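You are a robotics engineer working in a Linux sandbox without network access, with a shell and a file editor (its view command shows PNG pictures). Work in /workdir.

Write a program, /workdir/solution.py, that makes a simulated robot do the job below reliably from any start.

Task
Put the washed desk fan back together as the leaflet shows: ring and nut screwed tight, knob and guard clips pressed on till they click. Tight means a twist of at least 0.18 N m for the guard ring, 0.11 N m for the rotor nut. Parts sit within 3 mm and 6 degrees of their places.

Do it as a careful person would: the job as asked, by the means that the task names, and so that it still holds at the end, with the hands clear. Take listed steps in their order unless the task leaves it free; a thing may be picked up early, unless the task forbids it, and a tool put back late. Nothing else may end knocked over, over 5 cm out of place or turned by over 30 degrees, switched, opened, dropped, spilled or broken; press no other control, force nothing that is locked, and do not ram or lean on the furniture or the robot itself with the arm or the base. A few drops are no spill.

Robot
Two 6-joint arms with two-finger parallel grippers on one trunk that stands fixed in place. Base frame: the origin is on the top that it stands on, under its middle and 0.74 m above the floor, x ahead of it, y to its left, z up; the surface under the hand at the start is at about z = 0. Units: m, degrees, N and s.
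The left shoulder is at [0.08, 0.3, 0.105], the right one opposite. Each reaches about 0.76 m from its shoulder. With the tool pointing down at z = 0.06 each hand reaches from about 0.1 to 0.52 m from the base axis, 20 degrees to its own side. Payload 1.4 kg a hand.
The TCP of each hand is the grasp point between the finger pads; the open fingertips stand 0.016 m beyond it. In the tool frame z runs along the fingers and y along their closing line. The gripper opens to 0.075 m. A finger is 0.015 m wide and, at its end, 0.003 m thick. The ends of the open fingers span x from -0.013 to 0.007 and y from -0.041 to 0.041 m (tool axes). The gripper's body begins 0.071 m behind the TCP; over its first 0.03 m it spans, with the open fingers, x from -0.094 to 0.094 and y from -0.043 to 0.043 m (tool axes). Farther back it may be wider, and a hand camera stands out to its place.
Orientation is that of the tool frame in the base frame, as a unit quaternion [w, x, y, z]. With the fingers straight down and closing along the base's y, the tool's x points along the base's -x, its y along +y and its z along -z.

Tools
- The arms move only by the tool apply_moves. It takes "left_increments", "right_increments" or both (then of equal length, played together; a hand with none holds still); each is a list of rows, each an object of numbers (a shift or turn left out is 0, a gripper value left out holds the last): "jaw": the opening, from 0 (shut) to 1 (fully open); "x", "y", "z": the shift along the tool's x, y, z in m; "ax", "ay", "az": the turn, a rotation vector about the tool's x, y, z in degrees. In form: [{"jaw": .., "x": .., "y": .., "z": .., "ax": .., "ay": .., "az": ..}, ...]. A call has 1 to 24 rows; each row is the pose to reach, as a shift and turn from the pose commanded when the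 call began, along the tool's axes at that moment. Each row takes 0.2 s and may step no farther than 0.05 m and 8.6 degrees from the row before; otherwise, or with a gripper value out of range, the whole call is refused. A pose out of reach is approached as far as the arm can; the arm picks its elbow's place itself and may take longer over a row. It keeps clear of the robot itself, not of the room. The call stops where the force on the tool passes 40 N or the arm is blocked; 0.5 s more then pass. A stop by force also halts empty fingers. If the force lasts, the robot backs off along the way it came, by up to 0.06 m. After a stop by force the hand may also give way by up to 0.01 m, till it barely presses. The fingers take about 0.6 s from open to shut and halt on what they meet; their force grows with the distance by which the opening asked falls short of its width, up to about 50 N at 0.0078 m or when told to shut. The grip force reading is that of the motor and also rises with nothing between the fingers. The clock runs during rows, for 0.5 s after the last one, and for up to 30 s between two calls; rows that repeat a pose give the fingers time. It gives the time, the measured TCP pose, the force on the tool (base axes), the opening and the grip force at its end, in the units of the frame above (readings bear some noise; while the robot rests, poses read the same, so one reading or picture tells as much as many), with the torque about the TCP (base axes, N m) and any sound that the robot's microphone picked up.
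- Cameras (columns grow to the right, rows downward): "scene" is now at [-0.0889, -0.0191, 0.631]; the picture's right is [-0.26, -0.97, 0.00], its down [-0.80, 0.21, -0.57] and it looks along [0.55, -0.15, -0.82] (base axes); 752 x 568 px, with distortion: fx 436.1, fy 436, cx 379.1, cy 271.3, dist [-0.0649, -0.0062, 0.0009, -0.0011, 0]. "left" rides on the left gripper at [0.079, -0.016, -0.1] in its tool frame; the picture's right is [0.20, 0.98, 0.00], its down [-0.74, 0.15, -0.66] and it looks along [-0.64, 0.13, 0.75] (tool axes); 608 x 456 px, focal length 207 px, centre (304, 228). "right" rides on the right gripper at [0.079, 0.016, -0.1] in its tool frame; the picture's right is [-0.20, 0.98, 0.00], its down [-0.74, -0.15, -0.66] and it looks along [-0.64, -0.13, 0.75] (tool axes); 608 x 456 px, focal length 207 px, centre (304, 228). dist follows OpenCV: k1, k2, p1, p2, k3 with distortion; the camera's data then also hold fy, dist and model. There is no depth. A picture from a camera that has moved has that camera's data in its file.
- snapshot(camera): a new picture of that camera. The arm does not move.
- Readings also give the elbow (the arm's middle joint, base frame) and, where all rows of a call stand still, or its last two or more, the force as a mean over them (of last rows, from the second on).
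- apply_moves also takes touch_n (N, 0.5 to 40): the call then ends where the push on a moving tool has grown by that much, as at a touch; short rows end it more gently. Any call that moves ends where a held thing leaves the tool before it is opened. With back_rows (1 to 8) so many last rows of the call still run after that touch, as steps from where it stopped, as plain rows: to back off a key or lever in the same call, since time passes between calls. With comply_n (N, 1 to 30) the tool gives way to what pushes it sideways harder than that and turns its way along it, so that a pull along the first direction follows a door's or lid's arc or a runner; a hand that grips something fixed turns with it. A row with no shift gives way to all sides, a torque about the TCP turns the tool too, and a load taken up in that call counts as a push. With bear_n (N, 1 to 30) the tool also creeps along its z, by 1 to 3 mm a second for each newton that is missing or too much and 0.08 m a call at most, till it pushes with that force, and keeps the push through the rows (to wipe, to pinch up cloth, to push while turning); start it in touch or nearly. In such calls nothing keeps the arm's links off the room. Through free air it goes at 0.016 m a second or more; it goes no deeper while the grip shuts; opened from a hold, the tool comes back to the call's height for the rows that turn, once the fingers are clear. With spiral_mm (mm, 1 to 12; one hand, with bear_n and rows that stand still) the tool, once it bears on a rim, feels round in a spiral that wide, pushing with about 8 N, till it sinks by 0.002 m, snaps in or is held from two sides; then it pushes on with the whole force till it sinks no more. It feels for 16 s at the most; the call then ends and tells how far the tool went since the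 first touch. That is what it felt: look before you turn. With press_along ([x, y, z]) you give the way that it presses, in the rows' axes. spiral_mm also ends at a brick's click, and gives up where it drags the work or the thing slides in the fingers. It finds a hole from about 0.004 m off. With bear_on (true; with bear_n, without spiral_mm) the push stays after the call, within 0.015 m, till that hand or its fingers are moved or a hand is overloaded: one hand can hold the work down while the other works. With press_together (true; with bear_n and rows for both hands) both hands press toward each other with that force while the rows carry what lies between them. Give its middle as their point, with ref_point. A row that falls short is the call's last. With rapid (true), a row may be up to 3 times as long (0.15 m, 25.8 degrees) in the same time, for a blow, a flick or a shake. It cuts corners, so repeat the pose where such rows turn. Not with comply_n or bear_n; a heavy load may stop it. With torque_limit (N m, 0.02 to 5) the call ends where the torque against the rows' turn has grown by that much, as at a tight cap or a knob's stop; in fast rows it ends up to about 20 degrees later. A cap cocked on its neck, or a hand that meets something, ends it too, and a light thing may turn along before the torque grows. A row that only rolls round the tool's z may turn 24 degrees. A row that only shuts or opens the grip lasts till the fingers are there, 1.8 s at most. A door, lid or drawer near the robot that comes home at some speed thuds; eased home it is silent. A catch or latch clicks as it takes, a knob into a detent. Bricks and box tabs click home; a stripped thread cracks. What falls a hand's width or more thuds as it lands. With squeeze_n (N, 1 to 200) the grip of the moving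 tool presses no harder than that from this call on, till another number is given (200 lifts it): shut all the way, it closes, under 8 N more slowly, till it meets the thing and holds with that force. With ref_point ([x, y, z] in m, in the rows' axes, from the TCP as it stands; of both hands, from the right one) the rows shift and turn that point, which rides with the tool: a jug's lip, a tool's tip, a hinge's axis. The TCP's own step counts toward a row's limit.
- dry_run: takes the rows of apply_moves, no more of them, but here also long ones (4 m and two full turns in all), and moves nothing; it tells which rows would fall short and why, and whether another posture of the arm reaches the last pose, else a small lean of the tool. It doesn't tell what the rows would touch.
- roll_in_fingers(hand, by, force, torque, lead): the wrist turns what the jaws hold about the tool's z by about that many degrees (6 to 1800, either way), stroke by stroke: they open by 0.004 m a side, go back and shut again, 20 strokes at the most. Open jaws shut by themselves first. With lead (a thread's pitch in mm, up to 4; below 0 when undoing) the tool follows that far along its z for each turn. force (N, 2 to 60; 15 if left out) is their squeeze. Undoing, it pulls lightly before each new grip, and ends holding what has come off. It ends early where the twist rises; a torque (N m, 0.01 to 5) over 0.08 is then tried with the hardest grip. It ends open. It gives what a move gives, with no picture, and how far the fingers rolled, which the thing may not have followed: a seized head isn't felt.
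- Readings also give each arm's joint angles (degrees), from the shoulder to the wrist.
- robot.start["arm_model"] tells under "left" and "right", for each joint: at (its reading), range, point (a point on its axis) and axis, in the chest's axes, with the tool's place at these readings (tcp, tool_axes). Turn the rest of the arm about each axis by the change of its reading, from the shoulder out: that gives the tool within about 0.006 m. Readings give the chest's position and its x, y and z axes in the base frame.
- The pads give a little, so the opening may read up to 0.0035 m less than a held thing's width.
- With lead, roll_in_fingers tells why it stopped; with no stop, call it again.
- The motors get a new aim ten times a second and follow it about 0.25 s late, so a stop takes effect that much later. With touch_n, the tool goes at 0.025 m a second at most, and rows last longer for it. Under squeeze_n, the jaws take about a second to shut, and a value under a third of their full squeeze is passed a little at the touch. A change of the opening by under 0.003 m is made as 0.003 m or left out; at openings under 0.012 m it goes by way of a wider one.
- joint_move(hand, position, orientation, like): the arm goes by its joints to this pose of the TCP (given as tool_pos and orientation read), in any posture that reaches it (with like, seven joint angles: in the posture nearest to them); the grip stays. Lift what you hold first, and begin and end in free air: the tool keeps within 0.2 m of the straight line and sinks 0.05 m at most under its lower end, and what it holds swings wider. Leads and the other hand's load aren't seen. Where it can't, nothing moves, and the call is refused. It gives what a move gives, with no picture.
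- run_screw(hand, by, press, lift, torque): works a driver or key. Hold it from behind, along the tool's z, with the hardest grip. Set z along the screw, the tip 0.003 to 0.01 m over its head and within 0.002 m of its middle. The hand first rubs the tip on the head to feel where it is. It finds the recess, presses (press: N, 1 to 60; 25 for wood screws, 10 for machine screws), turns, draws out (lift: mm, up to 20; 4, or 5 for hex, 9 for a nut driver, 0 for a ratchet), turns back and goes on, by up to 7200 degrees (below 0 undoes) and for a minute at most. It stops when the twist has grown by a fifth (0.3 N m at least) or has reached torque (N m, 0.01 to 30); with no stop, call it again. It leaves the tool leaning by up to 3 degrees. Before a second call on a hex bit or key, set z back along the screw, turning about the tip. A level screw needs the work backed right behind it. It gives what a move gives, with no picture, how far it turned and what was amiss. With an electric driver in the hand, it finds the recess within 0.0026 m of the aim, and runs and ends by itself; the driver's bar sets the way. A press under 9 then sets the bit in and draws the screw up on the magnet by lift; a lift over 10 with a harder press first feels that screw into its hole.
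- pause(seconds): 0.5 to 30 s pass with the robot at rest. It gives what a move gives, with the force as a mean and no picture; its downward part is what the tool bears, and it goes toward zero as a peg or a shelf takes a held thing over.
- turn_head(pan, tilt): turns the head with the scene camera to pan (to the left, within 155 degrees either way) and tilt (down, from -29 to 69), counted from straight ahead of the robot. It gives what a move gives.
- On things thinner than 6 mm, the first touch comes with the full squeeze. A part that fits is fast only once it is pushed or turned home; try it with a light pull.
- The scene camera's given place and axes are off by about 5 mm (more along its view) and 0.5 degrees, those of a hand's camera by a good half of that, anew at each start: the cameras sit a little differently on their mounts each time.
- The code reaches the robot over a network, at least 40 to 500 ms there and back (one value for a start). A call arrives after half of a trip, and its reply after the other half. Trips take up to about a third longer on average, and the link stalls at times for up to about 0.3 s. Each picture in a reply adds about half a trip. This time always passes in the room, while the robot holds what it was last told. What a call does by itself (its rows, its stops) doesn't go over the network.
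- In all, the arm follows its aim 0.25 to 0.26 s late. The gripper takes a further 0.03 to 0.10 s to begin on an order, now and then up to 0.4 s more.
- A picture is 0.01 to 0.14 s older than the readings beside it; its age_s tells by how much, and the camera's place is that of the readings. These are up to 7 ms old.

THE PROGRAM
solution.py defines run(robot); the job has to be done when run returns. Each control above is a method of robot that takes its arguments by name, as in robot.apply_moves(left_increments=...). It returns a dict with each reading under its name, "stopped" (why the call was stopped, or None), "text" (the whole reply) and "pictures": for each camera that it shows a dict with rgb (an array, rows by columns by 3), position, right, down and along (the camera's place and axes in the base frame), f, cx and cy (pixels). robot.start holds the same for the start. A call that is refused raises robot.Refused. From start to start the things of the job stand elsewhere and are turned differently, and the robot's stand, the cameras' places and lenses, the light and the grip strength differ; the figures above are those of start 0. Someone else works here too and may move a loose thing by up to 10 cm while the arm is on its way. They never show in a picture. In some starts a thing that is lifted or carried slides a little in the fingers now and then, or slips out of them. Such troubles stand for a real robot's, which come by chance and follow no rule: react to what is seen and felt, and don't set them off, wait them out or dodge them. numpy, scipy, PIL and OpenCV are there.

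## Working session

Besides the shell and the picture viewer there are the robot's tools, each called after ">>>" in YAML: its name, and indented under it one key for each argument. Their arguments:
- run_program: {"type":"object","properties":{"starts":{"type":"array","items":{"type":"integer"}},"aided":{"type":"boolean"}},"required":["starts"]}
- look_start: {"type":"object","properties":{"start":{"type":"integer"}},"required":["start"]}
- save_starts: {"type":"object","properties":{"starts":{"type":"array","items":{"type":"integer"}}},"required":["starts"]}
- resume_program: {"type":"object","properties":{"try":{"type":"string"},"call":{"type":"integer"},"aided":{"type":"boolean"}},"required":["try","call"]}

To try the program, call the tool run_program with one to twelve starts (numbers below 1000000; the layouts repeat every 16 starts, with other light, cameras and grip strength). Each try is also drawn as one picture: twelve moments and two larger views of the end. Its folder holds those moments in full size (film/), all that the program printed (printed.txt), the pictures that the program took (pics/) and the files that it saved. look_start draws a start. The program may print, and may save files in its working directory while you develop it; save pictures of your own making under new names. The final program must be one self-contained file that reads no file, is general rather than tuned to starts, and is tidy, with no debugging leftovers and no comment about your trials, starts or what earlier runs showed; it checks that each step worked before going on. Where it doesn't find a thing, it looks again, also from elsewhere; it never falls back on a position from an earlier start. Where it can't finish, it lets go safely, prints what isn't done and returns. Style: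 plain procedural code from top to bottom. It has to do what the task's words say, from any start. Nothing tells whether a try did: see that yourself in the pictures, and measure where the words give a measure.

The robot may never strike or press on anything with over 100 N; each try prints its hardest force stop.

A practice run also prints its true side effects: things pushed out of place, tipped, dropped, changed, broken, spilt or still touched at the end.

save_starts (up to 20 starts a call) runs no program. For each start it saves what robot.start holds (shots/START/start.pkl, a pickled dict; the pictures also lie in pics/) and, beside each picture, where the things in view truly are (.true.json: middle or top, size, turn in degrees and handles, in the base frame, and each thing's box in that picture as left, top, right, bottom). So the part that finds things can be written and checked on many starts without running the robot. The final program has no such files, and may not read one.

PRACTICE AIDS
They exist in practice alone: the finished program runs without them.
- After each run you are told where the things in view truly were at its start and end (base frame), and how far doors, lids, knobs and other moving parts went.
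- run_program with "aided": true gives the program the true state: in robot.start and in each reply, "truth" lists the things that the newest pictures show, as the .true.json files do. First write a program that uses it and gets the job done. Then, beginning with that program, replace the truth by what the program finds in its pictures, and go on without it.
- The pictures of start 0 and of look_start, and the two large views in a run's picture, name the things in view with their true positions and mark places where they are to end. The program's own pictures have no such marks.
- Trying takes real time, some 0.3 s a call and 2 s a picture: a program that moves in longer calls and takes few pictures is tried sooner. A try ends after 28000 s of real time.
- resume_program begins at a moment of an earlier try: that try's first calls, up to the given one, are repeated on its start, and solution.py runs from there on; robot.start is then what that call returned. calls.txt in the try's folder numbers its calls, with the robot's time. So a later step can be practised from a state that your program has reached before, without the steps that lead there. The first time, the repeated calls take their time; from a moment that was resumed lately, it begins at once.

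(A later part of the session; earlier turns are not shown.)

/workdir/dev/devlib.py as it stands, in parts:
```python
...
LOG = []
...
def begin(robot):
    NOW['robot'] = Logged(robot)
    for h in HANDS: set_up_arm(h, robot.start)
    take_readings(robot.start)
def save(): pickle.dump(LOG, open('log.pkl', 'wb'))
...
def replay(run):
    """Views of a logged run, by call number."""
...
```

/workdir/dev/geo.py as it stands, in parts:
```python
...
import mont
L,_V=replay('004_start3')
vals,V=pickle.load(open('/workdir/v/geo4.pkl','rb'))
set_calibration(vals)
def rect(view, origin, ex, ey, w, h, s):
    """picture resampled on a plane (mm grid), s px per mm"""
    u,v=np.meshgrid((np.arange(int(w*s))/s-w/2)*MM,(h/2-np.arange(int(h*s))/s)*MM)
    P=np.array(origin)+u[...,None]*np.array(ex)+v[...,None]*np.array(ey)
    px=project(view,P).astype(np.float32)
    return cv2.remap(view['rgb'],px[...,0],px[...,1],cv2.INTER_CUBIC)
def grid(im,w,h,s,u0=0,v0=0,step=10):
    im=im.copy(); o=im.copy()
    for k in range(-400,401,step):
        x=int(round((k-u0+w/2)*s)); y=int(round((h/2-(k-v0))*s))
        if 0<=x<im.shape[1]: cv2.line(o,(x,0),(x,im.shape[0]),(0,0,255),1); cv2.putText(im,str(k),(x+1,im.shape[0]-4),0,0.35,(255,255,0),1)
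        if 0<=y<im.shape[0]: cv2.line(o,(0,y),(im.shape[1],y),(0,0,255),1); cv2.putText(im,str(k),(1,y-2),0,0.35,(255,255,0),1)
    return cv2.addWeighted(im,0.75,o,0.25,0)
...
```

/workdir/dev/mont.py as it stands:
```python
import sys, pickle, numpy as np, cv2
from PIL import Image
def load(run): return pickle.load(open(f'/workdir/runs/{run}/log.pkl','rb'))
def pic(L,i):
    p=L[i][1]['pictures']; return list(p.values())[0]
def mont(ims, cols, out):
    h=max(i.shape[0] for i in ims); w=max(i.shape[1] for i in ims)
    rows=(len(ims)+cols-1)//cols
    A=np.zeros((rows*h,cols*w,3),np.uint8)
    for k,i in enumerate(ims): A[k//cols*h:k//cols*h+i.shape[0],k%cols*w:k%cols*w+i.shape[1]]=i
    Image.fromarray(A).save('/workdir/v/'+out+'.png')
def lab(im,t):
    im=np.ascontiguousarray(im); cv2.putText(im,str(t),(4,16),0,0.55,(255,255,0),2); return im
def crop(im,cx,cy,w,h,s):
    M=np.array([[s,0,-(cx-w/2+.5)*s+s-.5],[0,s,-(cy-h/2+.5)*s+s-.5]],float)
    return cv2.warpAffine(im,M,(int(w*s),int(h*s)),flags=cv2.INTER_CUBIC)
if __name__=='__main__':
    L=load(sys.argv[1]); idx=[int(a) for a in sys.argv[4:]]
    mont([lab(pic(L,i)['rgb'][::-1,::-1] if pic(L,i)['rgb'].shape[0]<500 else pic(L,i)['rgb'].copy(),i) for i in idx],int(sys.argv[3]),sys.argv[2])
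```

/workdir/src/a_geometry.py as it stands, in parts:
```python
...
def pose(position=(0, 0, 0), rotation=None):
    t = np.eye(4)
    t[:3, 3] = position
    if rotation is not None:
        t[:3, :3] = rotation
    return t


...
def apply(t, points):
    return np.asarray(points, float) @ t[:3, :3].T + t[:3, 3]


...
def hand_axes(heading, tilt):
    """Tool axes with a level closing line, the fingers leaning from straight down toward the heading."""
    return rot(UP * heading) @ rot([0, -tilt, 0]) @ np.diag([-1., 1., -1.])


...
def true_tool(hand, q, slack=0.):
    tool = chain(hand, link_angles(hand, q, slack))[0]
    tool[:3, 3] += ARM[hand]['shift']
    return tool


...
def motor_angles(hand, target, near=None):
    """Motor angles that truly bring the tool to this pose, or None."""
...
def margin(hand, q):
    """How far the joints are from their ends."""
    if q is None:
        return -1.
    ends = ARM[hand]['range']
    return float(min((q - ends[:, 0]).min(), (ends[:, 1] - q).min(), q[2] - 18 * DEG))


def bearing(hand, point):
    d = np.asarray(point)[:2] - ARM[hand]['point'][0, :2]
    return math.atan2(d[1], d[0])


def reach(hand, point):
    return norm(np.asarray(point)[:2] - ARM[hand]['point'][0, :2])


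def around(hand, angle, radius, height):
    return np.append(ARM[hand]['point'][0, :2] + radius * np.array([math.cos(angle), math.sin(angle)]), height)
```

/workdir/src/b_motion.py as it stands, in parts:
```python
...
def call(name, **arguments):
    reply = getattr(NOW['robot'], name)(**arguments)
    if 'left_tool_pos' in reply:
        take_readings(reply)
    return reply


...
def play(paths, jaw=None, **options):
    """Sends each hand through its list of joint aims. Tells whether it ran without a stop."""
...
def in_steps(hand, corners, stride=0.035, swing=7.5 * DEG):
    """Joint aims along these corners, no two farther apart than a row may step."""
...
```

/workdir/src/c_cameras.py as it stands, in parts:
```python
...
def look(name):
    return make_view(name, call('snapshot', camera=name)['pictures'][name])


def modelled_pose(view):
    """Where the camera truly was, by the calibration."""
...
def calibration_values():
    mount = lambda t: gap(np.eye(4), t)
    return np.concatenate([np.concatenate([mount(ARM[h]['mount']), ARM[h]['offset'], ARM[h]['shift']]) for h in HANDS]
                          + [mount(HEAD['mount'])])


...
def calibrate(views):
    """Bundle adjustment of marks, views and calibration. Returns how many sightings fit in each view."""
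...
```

View /workdir/v/a.png

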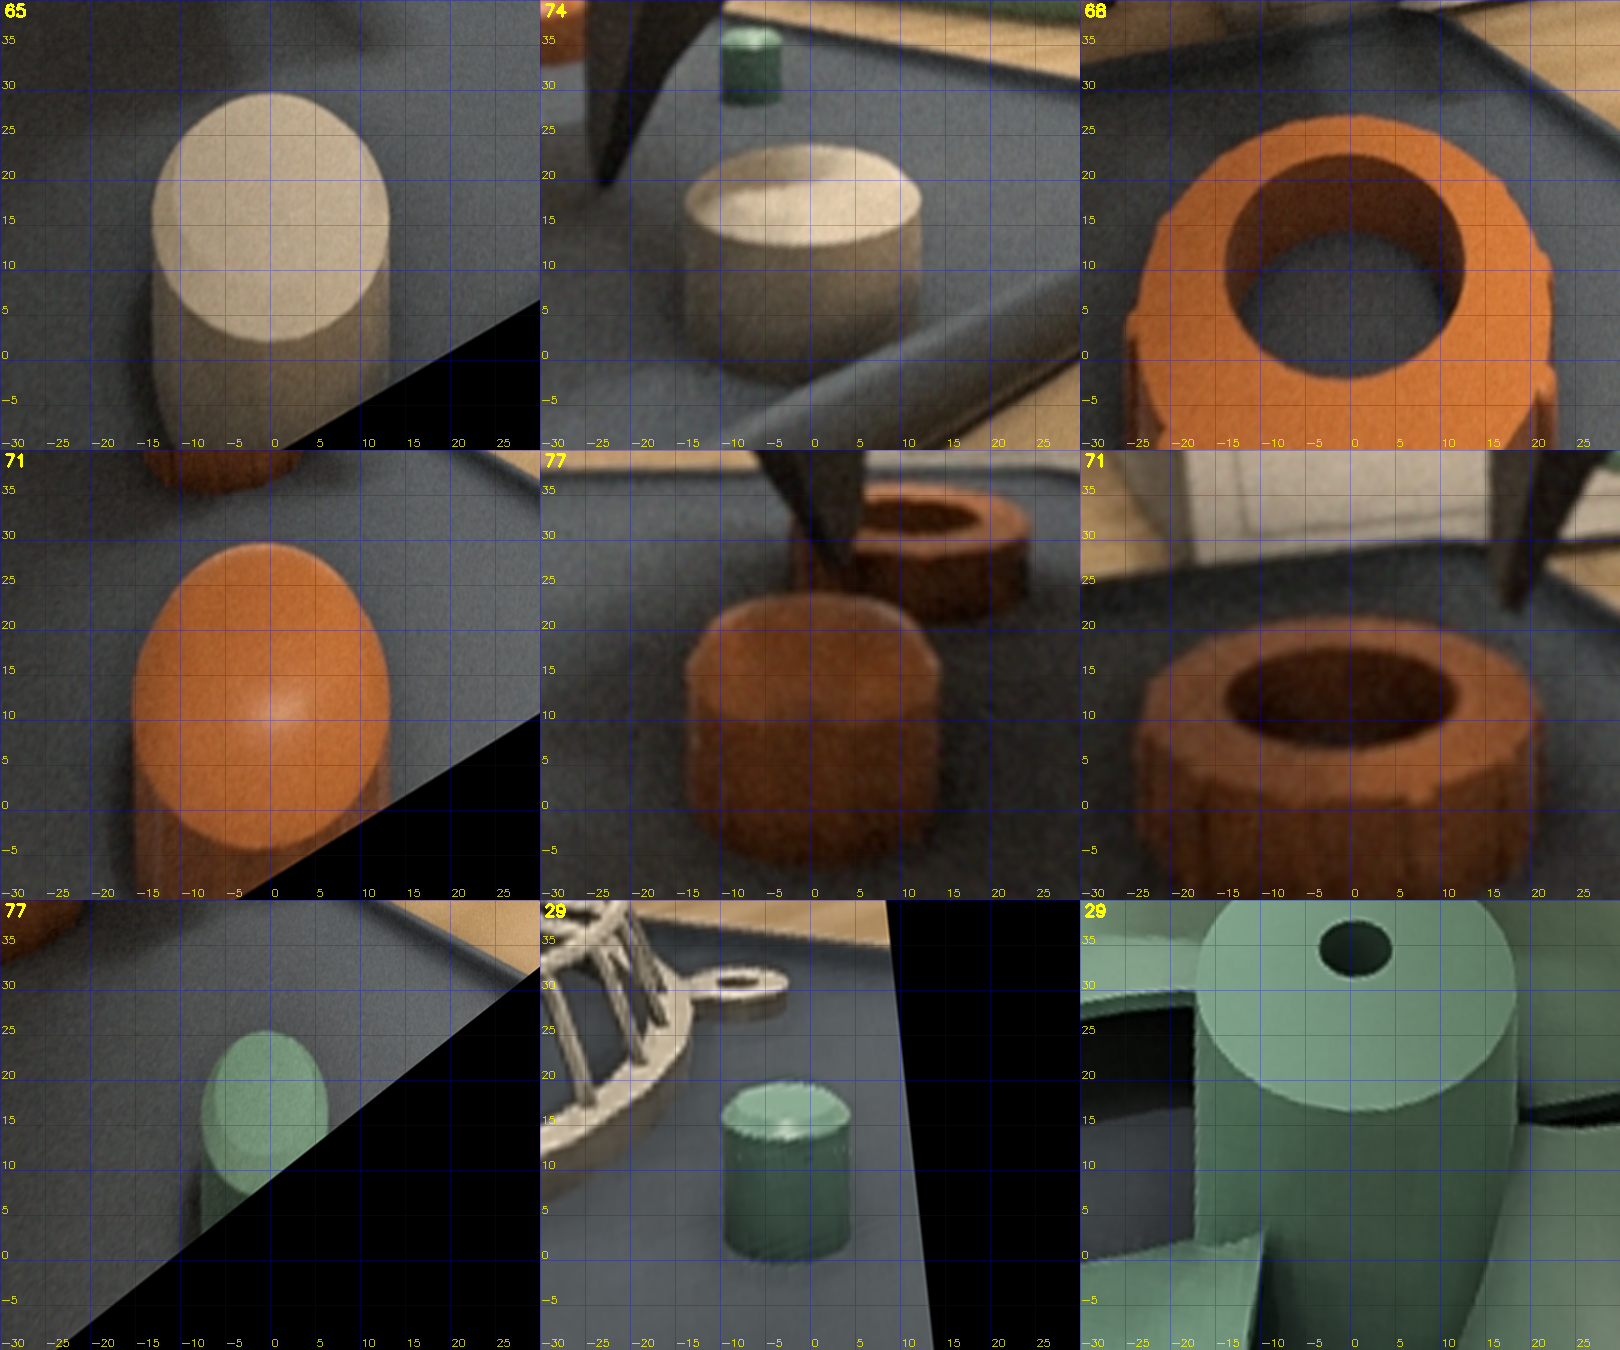

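```bash
cd /workdir && cat > solution.py <<'EOF'
import sys
sys.path.insert(0, '/workdir/dev')
from devlib import *
def posture(h, p, yaw, tilt, off=(0,0,0)):
    for extra in range(0, 50, 3):
        R = hand_axes(bearing(h, p) + yaw, tilt + extra * DEG)
        q = motor_angles(h, pose(np.array(p) - R @ np.array(off), R))
        if margin(h, q) > 3 * DEG: return q
def high(h, q):
    t = true_tool(h, q); p = t[:3, 3]
    if p[2] > 0.24: return q
    return posture(h, around(h, bearing(h, p), min(reach(h, p), 0.42), 0.25), 0, 0.3)
def go(h, q, via=True, jaw=None):
    P = in_steps(h, ([high(h, ARM[h]['aim']), high(h, q)] if via else []) + [q]); a = ([ARM[h]['aim']] + P)[-2]
    ok = play({h: P[:-1] + [q + (a - q) * f for f in (0.5, 0.25, 0.1, 0.03, 0, 0)]}, jaw)
    if not ok: print('stopped', NOW['reply']['text'][:200])
def shot(h, tag):
    v = look(h); print(len(LOG) - 1, tag, h, end='; '); return v
def run(robot):
    begin(robot); views = []
    for h in HANDS: go(h, high(h, ARM[h]['aim']))
    for h, s in (('left', -1), ('right', 1)):
        for az, r, z, yaw, tilt in ((0, .28, .27, 0, 30), (0, .42, .26, 35, 35), (-10, .33, .32, 45, 50), (20, .45, .30, 0, 55), (20, .30, .25, -45, 35), (40, .42, .27, -40, 40), (40, .27, .31, -10, 45), (10, .25, .26, 25, 25)):
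            go(h, posture(h, around(h, s * az * DEG, r, z), s * yaw * DEG, tilt * DEG), False); views.append(shot(h, 'cal'))
        go(h, posture(h, around(h, -s * 75 * DEG, 0.2, 0.26), 0, 0.5), False)
    for pan in (35, 0, -35):
        call('turn_head', pan=pan, tilt=58); views.append(shot('scene', 'pan'))
    n = calibrate(views); c = calibration_values(); print(n.astype(int))
    for v in c[:30].reshape(2, 15): print('   ', v[:3] * 1e3, v[3:12] / DEG, v[12:] * 1e3)
    T = {}
    for x in LOG[-6:]:
        for t in x[1].get('truth', []): T[(t['name'], tuple(np.round(t['centre'], 2)))] = t
    for h, s in (('left', -1), ('right', 1)):
        seen = set()
        for t in T.values():
            nm = t['name']; p = np.array(t['centre'])
            mine = {'left': ('rear guard', 'speed knob', 'guard ring', 'rotor nut'), 'right': ('fan rotor', 'front guard', 'guard clip')}[h]
            if nm not in mine or nm in seen or (nm == 'guard clip' and p[1] > -0.2): continue
            seen.add(nm); p[2] = t['foot_top_z'][1]; big = 'r guard' in nm or 't guard' in nm
            for k, (yaw, tilt) in enumerate(((-45, 15), (0, -5), (45, 15), (0, 28))):
                q = posture(h, p, yaw * DEG, tilt * DEG, (0.02, 0, 0.11) if big else (0.005, 0, 0.085))
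                if q is not None: go(h, q, k == 0); shot(h, nm)
        b = [t for t in T.values() if t['name'] == 'desk fan body'][0]; y = b['yaw'] * DEG; d = np.array([np.sin(y), -np.cos(y), 0])
        ax = np.array(b['centre']) - 0.038 * d; ax[2] = 0.1
        for k, (yaw, tilt, off) in enumerate(((-40, 25, (.05, 0, .13)), (0, 15, (.05, 0, .13)), (40, 25, (.05, 0, .13)), (0, 40, (.06, 0, .08)))):
            q = posture(h, ax, yaw * DEG, tilt * DEG, off)
            if q is not None: go(h, q, k == 0); shot(h, 'body')
        go(h, posture(h, around(h, -s * 20 * DEG, 0.25, 0.26), 0, 0.5))
    P = np.array([0.33, 0, 0.3])
    for a, b in (('right', 'left'), ('left', 'right')):
        s = 1 if a == 'right' else -1
        go(a, posture(a, P, 0, 60 * DEG), False, 1)
        go(b, posture(b, P, 0, 65 * DEG, (0.02, 0, 0.09)), False, 1); shot(b, 'grip open')
        go(a, ARM[a]['aim'], False, 0.1); shot(b, 'grip shut'); shot(a, 'own')
        go(b, posture(b, P, s * 25 * DEG, 50 * DEG, (0.02, 0, 0.09)), False, 1); shot(b, 'grip shut')
        go(a, posture(a, P, -s * 30 * DEG, 60 * DEG), False, 0.5); shot(b, 'grip half'); shot(a, 'own'); shot('scene', 'grip')
        go(b, posture(b, around(b, 0, 0.25, 0.3), 0, 0.8), False); go(a, posture(a, around(a, 0, 0.25, 0.3), 0, 0.8), False)
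    save()
EOF
echo ok
```

```text
ok
```

>>> run_program:
  starts: [15]
  aided: true

```text
start 15: the program ran to its end; ended at 260 s after 145 calls; force stops 0; side effects: none; picture: runs/009_start15/film.png
truly, at the start (base frame, m): desk fan body middle [0.422, -0.08, 0.084], turned 95.0 degrees; rear guard middle [0.365, 0.378, 0.036], turned 2.0 degrees; fan rotor middle [0.292, -0.298, 0.02], turned -53.0 degrees; front guard middle [0.44, -0.446, 0.029], turned -88.0 degrees; speed knob middle [0.376, 0.168, 0.013], turned -88.0 degrees; guard ring middle [0.442, 0.164, 0.011], turned -74.0 degrees; rotor nut middle [0.301, 0.137, 0.015], turned -35.0 degrees; guard clip middle [0.24, 0.128, 0.013], turned 4.0 degrees; guard clip middle [0.269, 0.245, 0.013], turned -86.0 degrees; guard clip middle [0.317, -0.532, 0.013], turned -37.0 degrees; left fan tray middle [0.368, 0.272, 0.006], turned -87.0 degrees; right fan tray middle [0.376, -0.381, 0.006], turned -88.0 degrees; daisy t-shirt middle [0.332, 0.587, 0.044], its own corners (two of the hem, then the upper outer ends) [[0.34, 0.493, 0.003], [0.314, 0.597, 0.002], [0.461, 0.506, 0.012], [0.273, 0.518, 0.001]], the middle of its top edge [0.364, 0.697, 0.005], 12% lying open; desk fan leaflet middle [0.647, -0.045, 0.133], turned -90.0 degrees
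truly, at the end (base frame, m): desk fan body middle [0.422, -0.08, 0.084], turned 95.0 degrees; rear guard middle [0.365, 0.378, 0.036], turned 2.0 degrees; fan rotor middle [0.292, -0.298, 0.02], turned -53.0 degrees; front guard middle [0.44, -0.446, 0.029], turned -88.0 degrees; speed knob middle [0.376, 0.168, 0.013], turned -88.0 degrees; guard ring middle [0.442, 0.164, 0.011], turned -74.0 degrees; rotor nut middle [0.301, 0.137, 0.015], turned -35.0 degrees; guard clip middle [0.24, 0.128, 0.013], turned 4.0 degrees; guard clip middle [0.269, 0.245, 0.013], turned -86.0 degrees; guard clip middle [0.229, -0.466, 0.013], turned -118.0 degrees; guard clip middle [0.317, -0.532, 0.013], turned -37.0 degrees; left fan tray middle [0.368, 0.272, 0.006], turned -87.0 degrees; right fan tray middle [0.376, -0.381, 0.006], turned -88.0 degrees
4 cal left; 6 cal left; 8 cal left; 10 cal left; 12 cal left; 14 cal left; 16 cal left; 18 cal left; 21 cal right; 23 cal right; 25 cal right; 27 cal right; 29 cal right; 31 cal right; 33 cal right; 35 cal right; 38 pan scene; 40 pan scene; 42 pan scene; [215 226 236 289 219 331 275 187 245 209 237 262 202 259 258 173 252 303 283]
    [-2.21  0.13 -0.3 ] [-0.26 -0.    0.06  0.04 -0.29 -0.05 -3.46 -0.06 -1.71] [-13.1    0.54   0.1 ]
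    [ 0.77 -2.46 -1.46] [ 0.01 -0.12 -0.12 -0.52  0.09 -0.65 -2.45 -1.62  0.92] [-12.65  -1.2   -0.83]
44 rear guard left; 46 rear guard left; 48 rear guard left; 50 rear guard left; 52 speed knob left; 54 speed knob left; 56 speed knob left; 58 speed knob left; 60 guard ring left; 62 guard ring left; 64 guard ring left; 66 guard ring left; 68 rotor nut left; 70 rotor nut left; 72 rotor nut left; 74 rotor nut left; 76 body left; 78 body left; 80 body left; 82 body left; 85 fan rotor right; 87 fan rotor right; 89 fan rotor right; 91 fan rotor right; 93 front guard right; 95 front guard right; 97 front guard right; 99 front guard right; 101 guard clip right; 103 guard clip right; 105 guard clip right; 107 guard clip right; 110 body right; 112 body right; 114 body right; 116 body right; 120 grip open left; 122 grip shut left; 123 own right; 125 grip shut left; stopped clock: 230.8
left_tool_pos: [0.2816, 0.04, 0.3643]
left_orientation: [0.42, 0.179, 0.887, -0.071]
left_ft_force: [-0.8, 3.7, -3.0]
left_wrist_torque: [-0.08, -0.01, -0.05]
left_finger_gap: 0.0749
left
127 grip half left; 128 own right; 129 grip scene; 134 grip open right; 136 grip shut right; 137 own left; 139 grip shut right; stopped clock: 252.2
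left_tool_pos: [0.338, 0.0068, 0.2917]
left_orientation: [0.434, 0.343, 0.809, -0.2]
left_ft_force: [0.2, 1.9, 0.3]
left_wrist_torque: [-0.17, 0.0, -0.12]
left_finger_gap: 0.0376
left_gri
141 grip half right; 142 own left; 143 grip scene;
```

```bash
cd /workdir && cat > /tmp/t.py <<'EOF'
import sys; sys.path.insert(0,'/workdir/dev')
from devlib import *
import mont
L,V=replay('009_start15')
for i in V:
    V[i]['truth']=L[i][1].get('truth')
ks=[k for k in sorted(V) if k<=42]
n=calibrate([V[k] for k in ks]); c=calibration_values(); print(c[30:33]*1e3,c[33:]/DEG)
for k in V:
    if k>42: V[k]['pose']=modelled_pose(V[k])
for v in V.values():
    for k in ('marks','looks','matches'): v.pop(k,None)
pickle.dump((c,V),open('/workdir/v/geo9.pkl','wb'))
print([x[1]['stopped'] for x in L if x[1].get('stopped')])
EOF
python /tmp/t.py; python dev/mont.py 009_start15 a 3 120 122 125 134 136 139 123 127 141
```

```text
[ 1.23 -3.78 -7.23] [-0.1 -0.1  0. ]
[]
```

View /workdir/v/a.png

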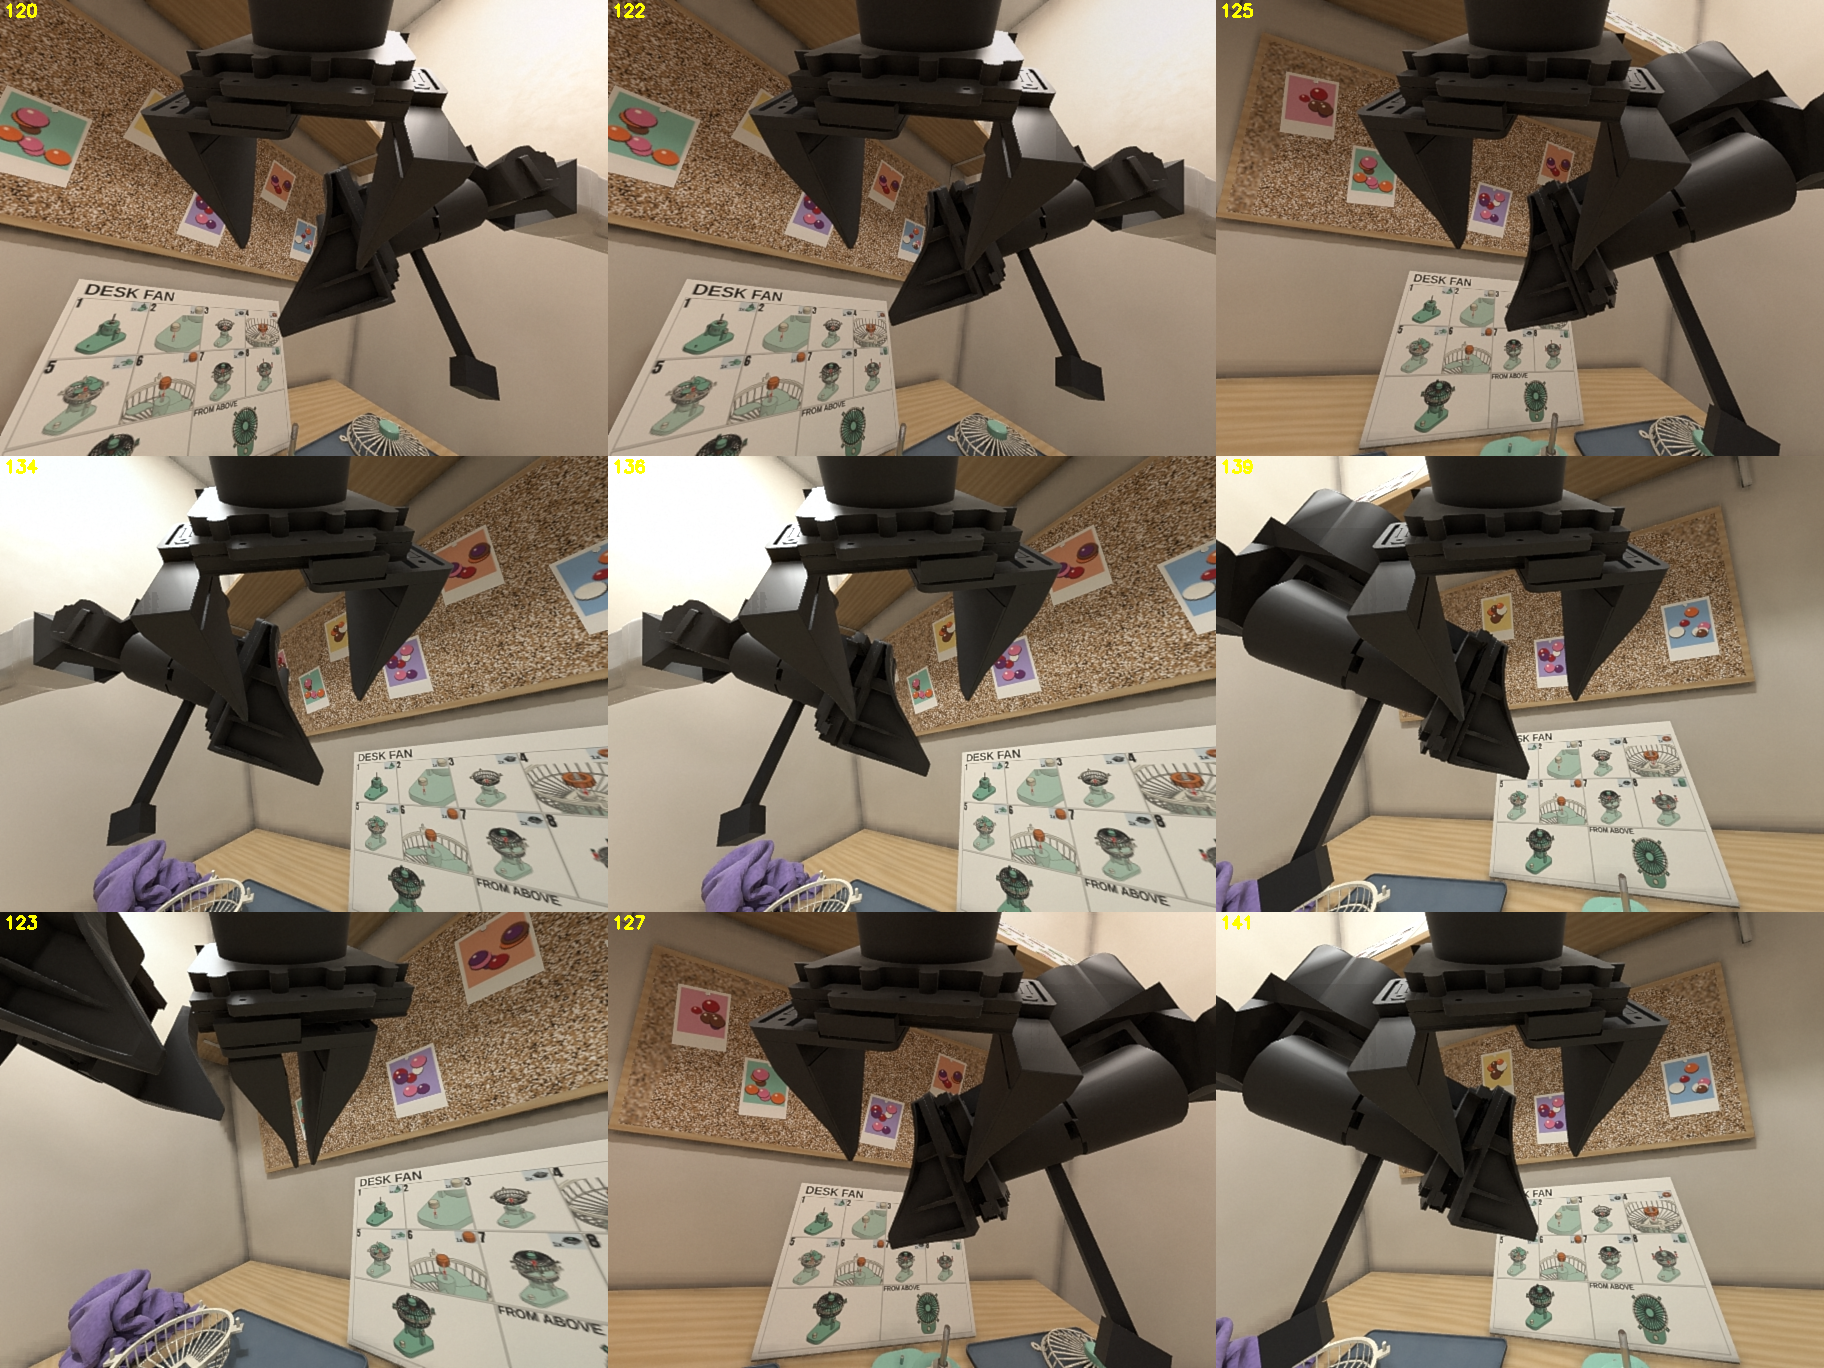

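```bash
cd /workdir && sed -i "s#^L,_V=replay('004_start3')#RUN=globals().get('RUN',('004_start3','geo4'))\nL,_V=replay(RUN[0])#; s#open('/workdir/v/geo4.pkl','rb')#open('/workdir/v/%s.pkl'%RUN[1],'rb')#" dev/geo.py && cat > /tmp/t.py <<'EOF'
RUN=('009_start15','geo9'); exec(open('/workdir/dev/geo.py').read())
ims=[]
for i,h in ((120,'right'),(122,'right'),(134,'left'),(136,'left')):
    q,s,g=V[i]['arms'][h]; T=true_tool(h,q,s); side_=np.sign(apply(inv(T),V[i]['pose'][:3,3])[1]); print(apply(inv(T),V[i]['pose'][:3,3])*1e3,g)
    o=apply(T,[0,side_*(g/2+0.002),-0.05])
    im=rect(V[i],o,T[:3,0],T[:3,2],220,170,4); im=(255*(im/255.)**0.6).astype(np.uint8)
    ims.append(grid(im,220,170,4,0,-50,10))
mont.mont(ims,2,'a')
EOF
python /tmp/t.py
```

```text
[-23.78 200.19  -9.46] 0.075
[-22.32 200.11 -10.24] 0.0085
[ -22.24 -202.59   -4.7 ] 0.075
[ -21.39 -201.92   -5.66] 0.0066
```

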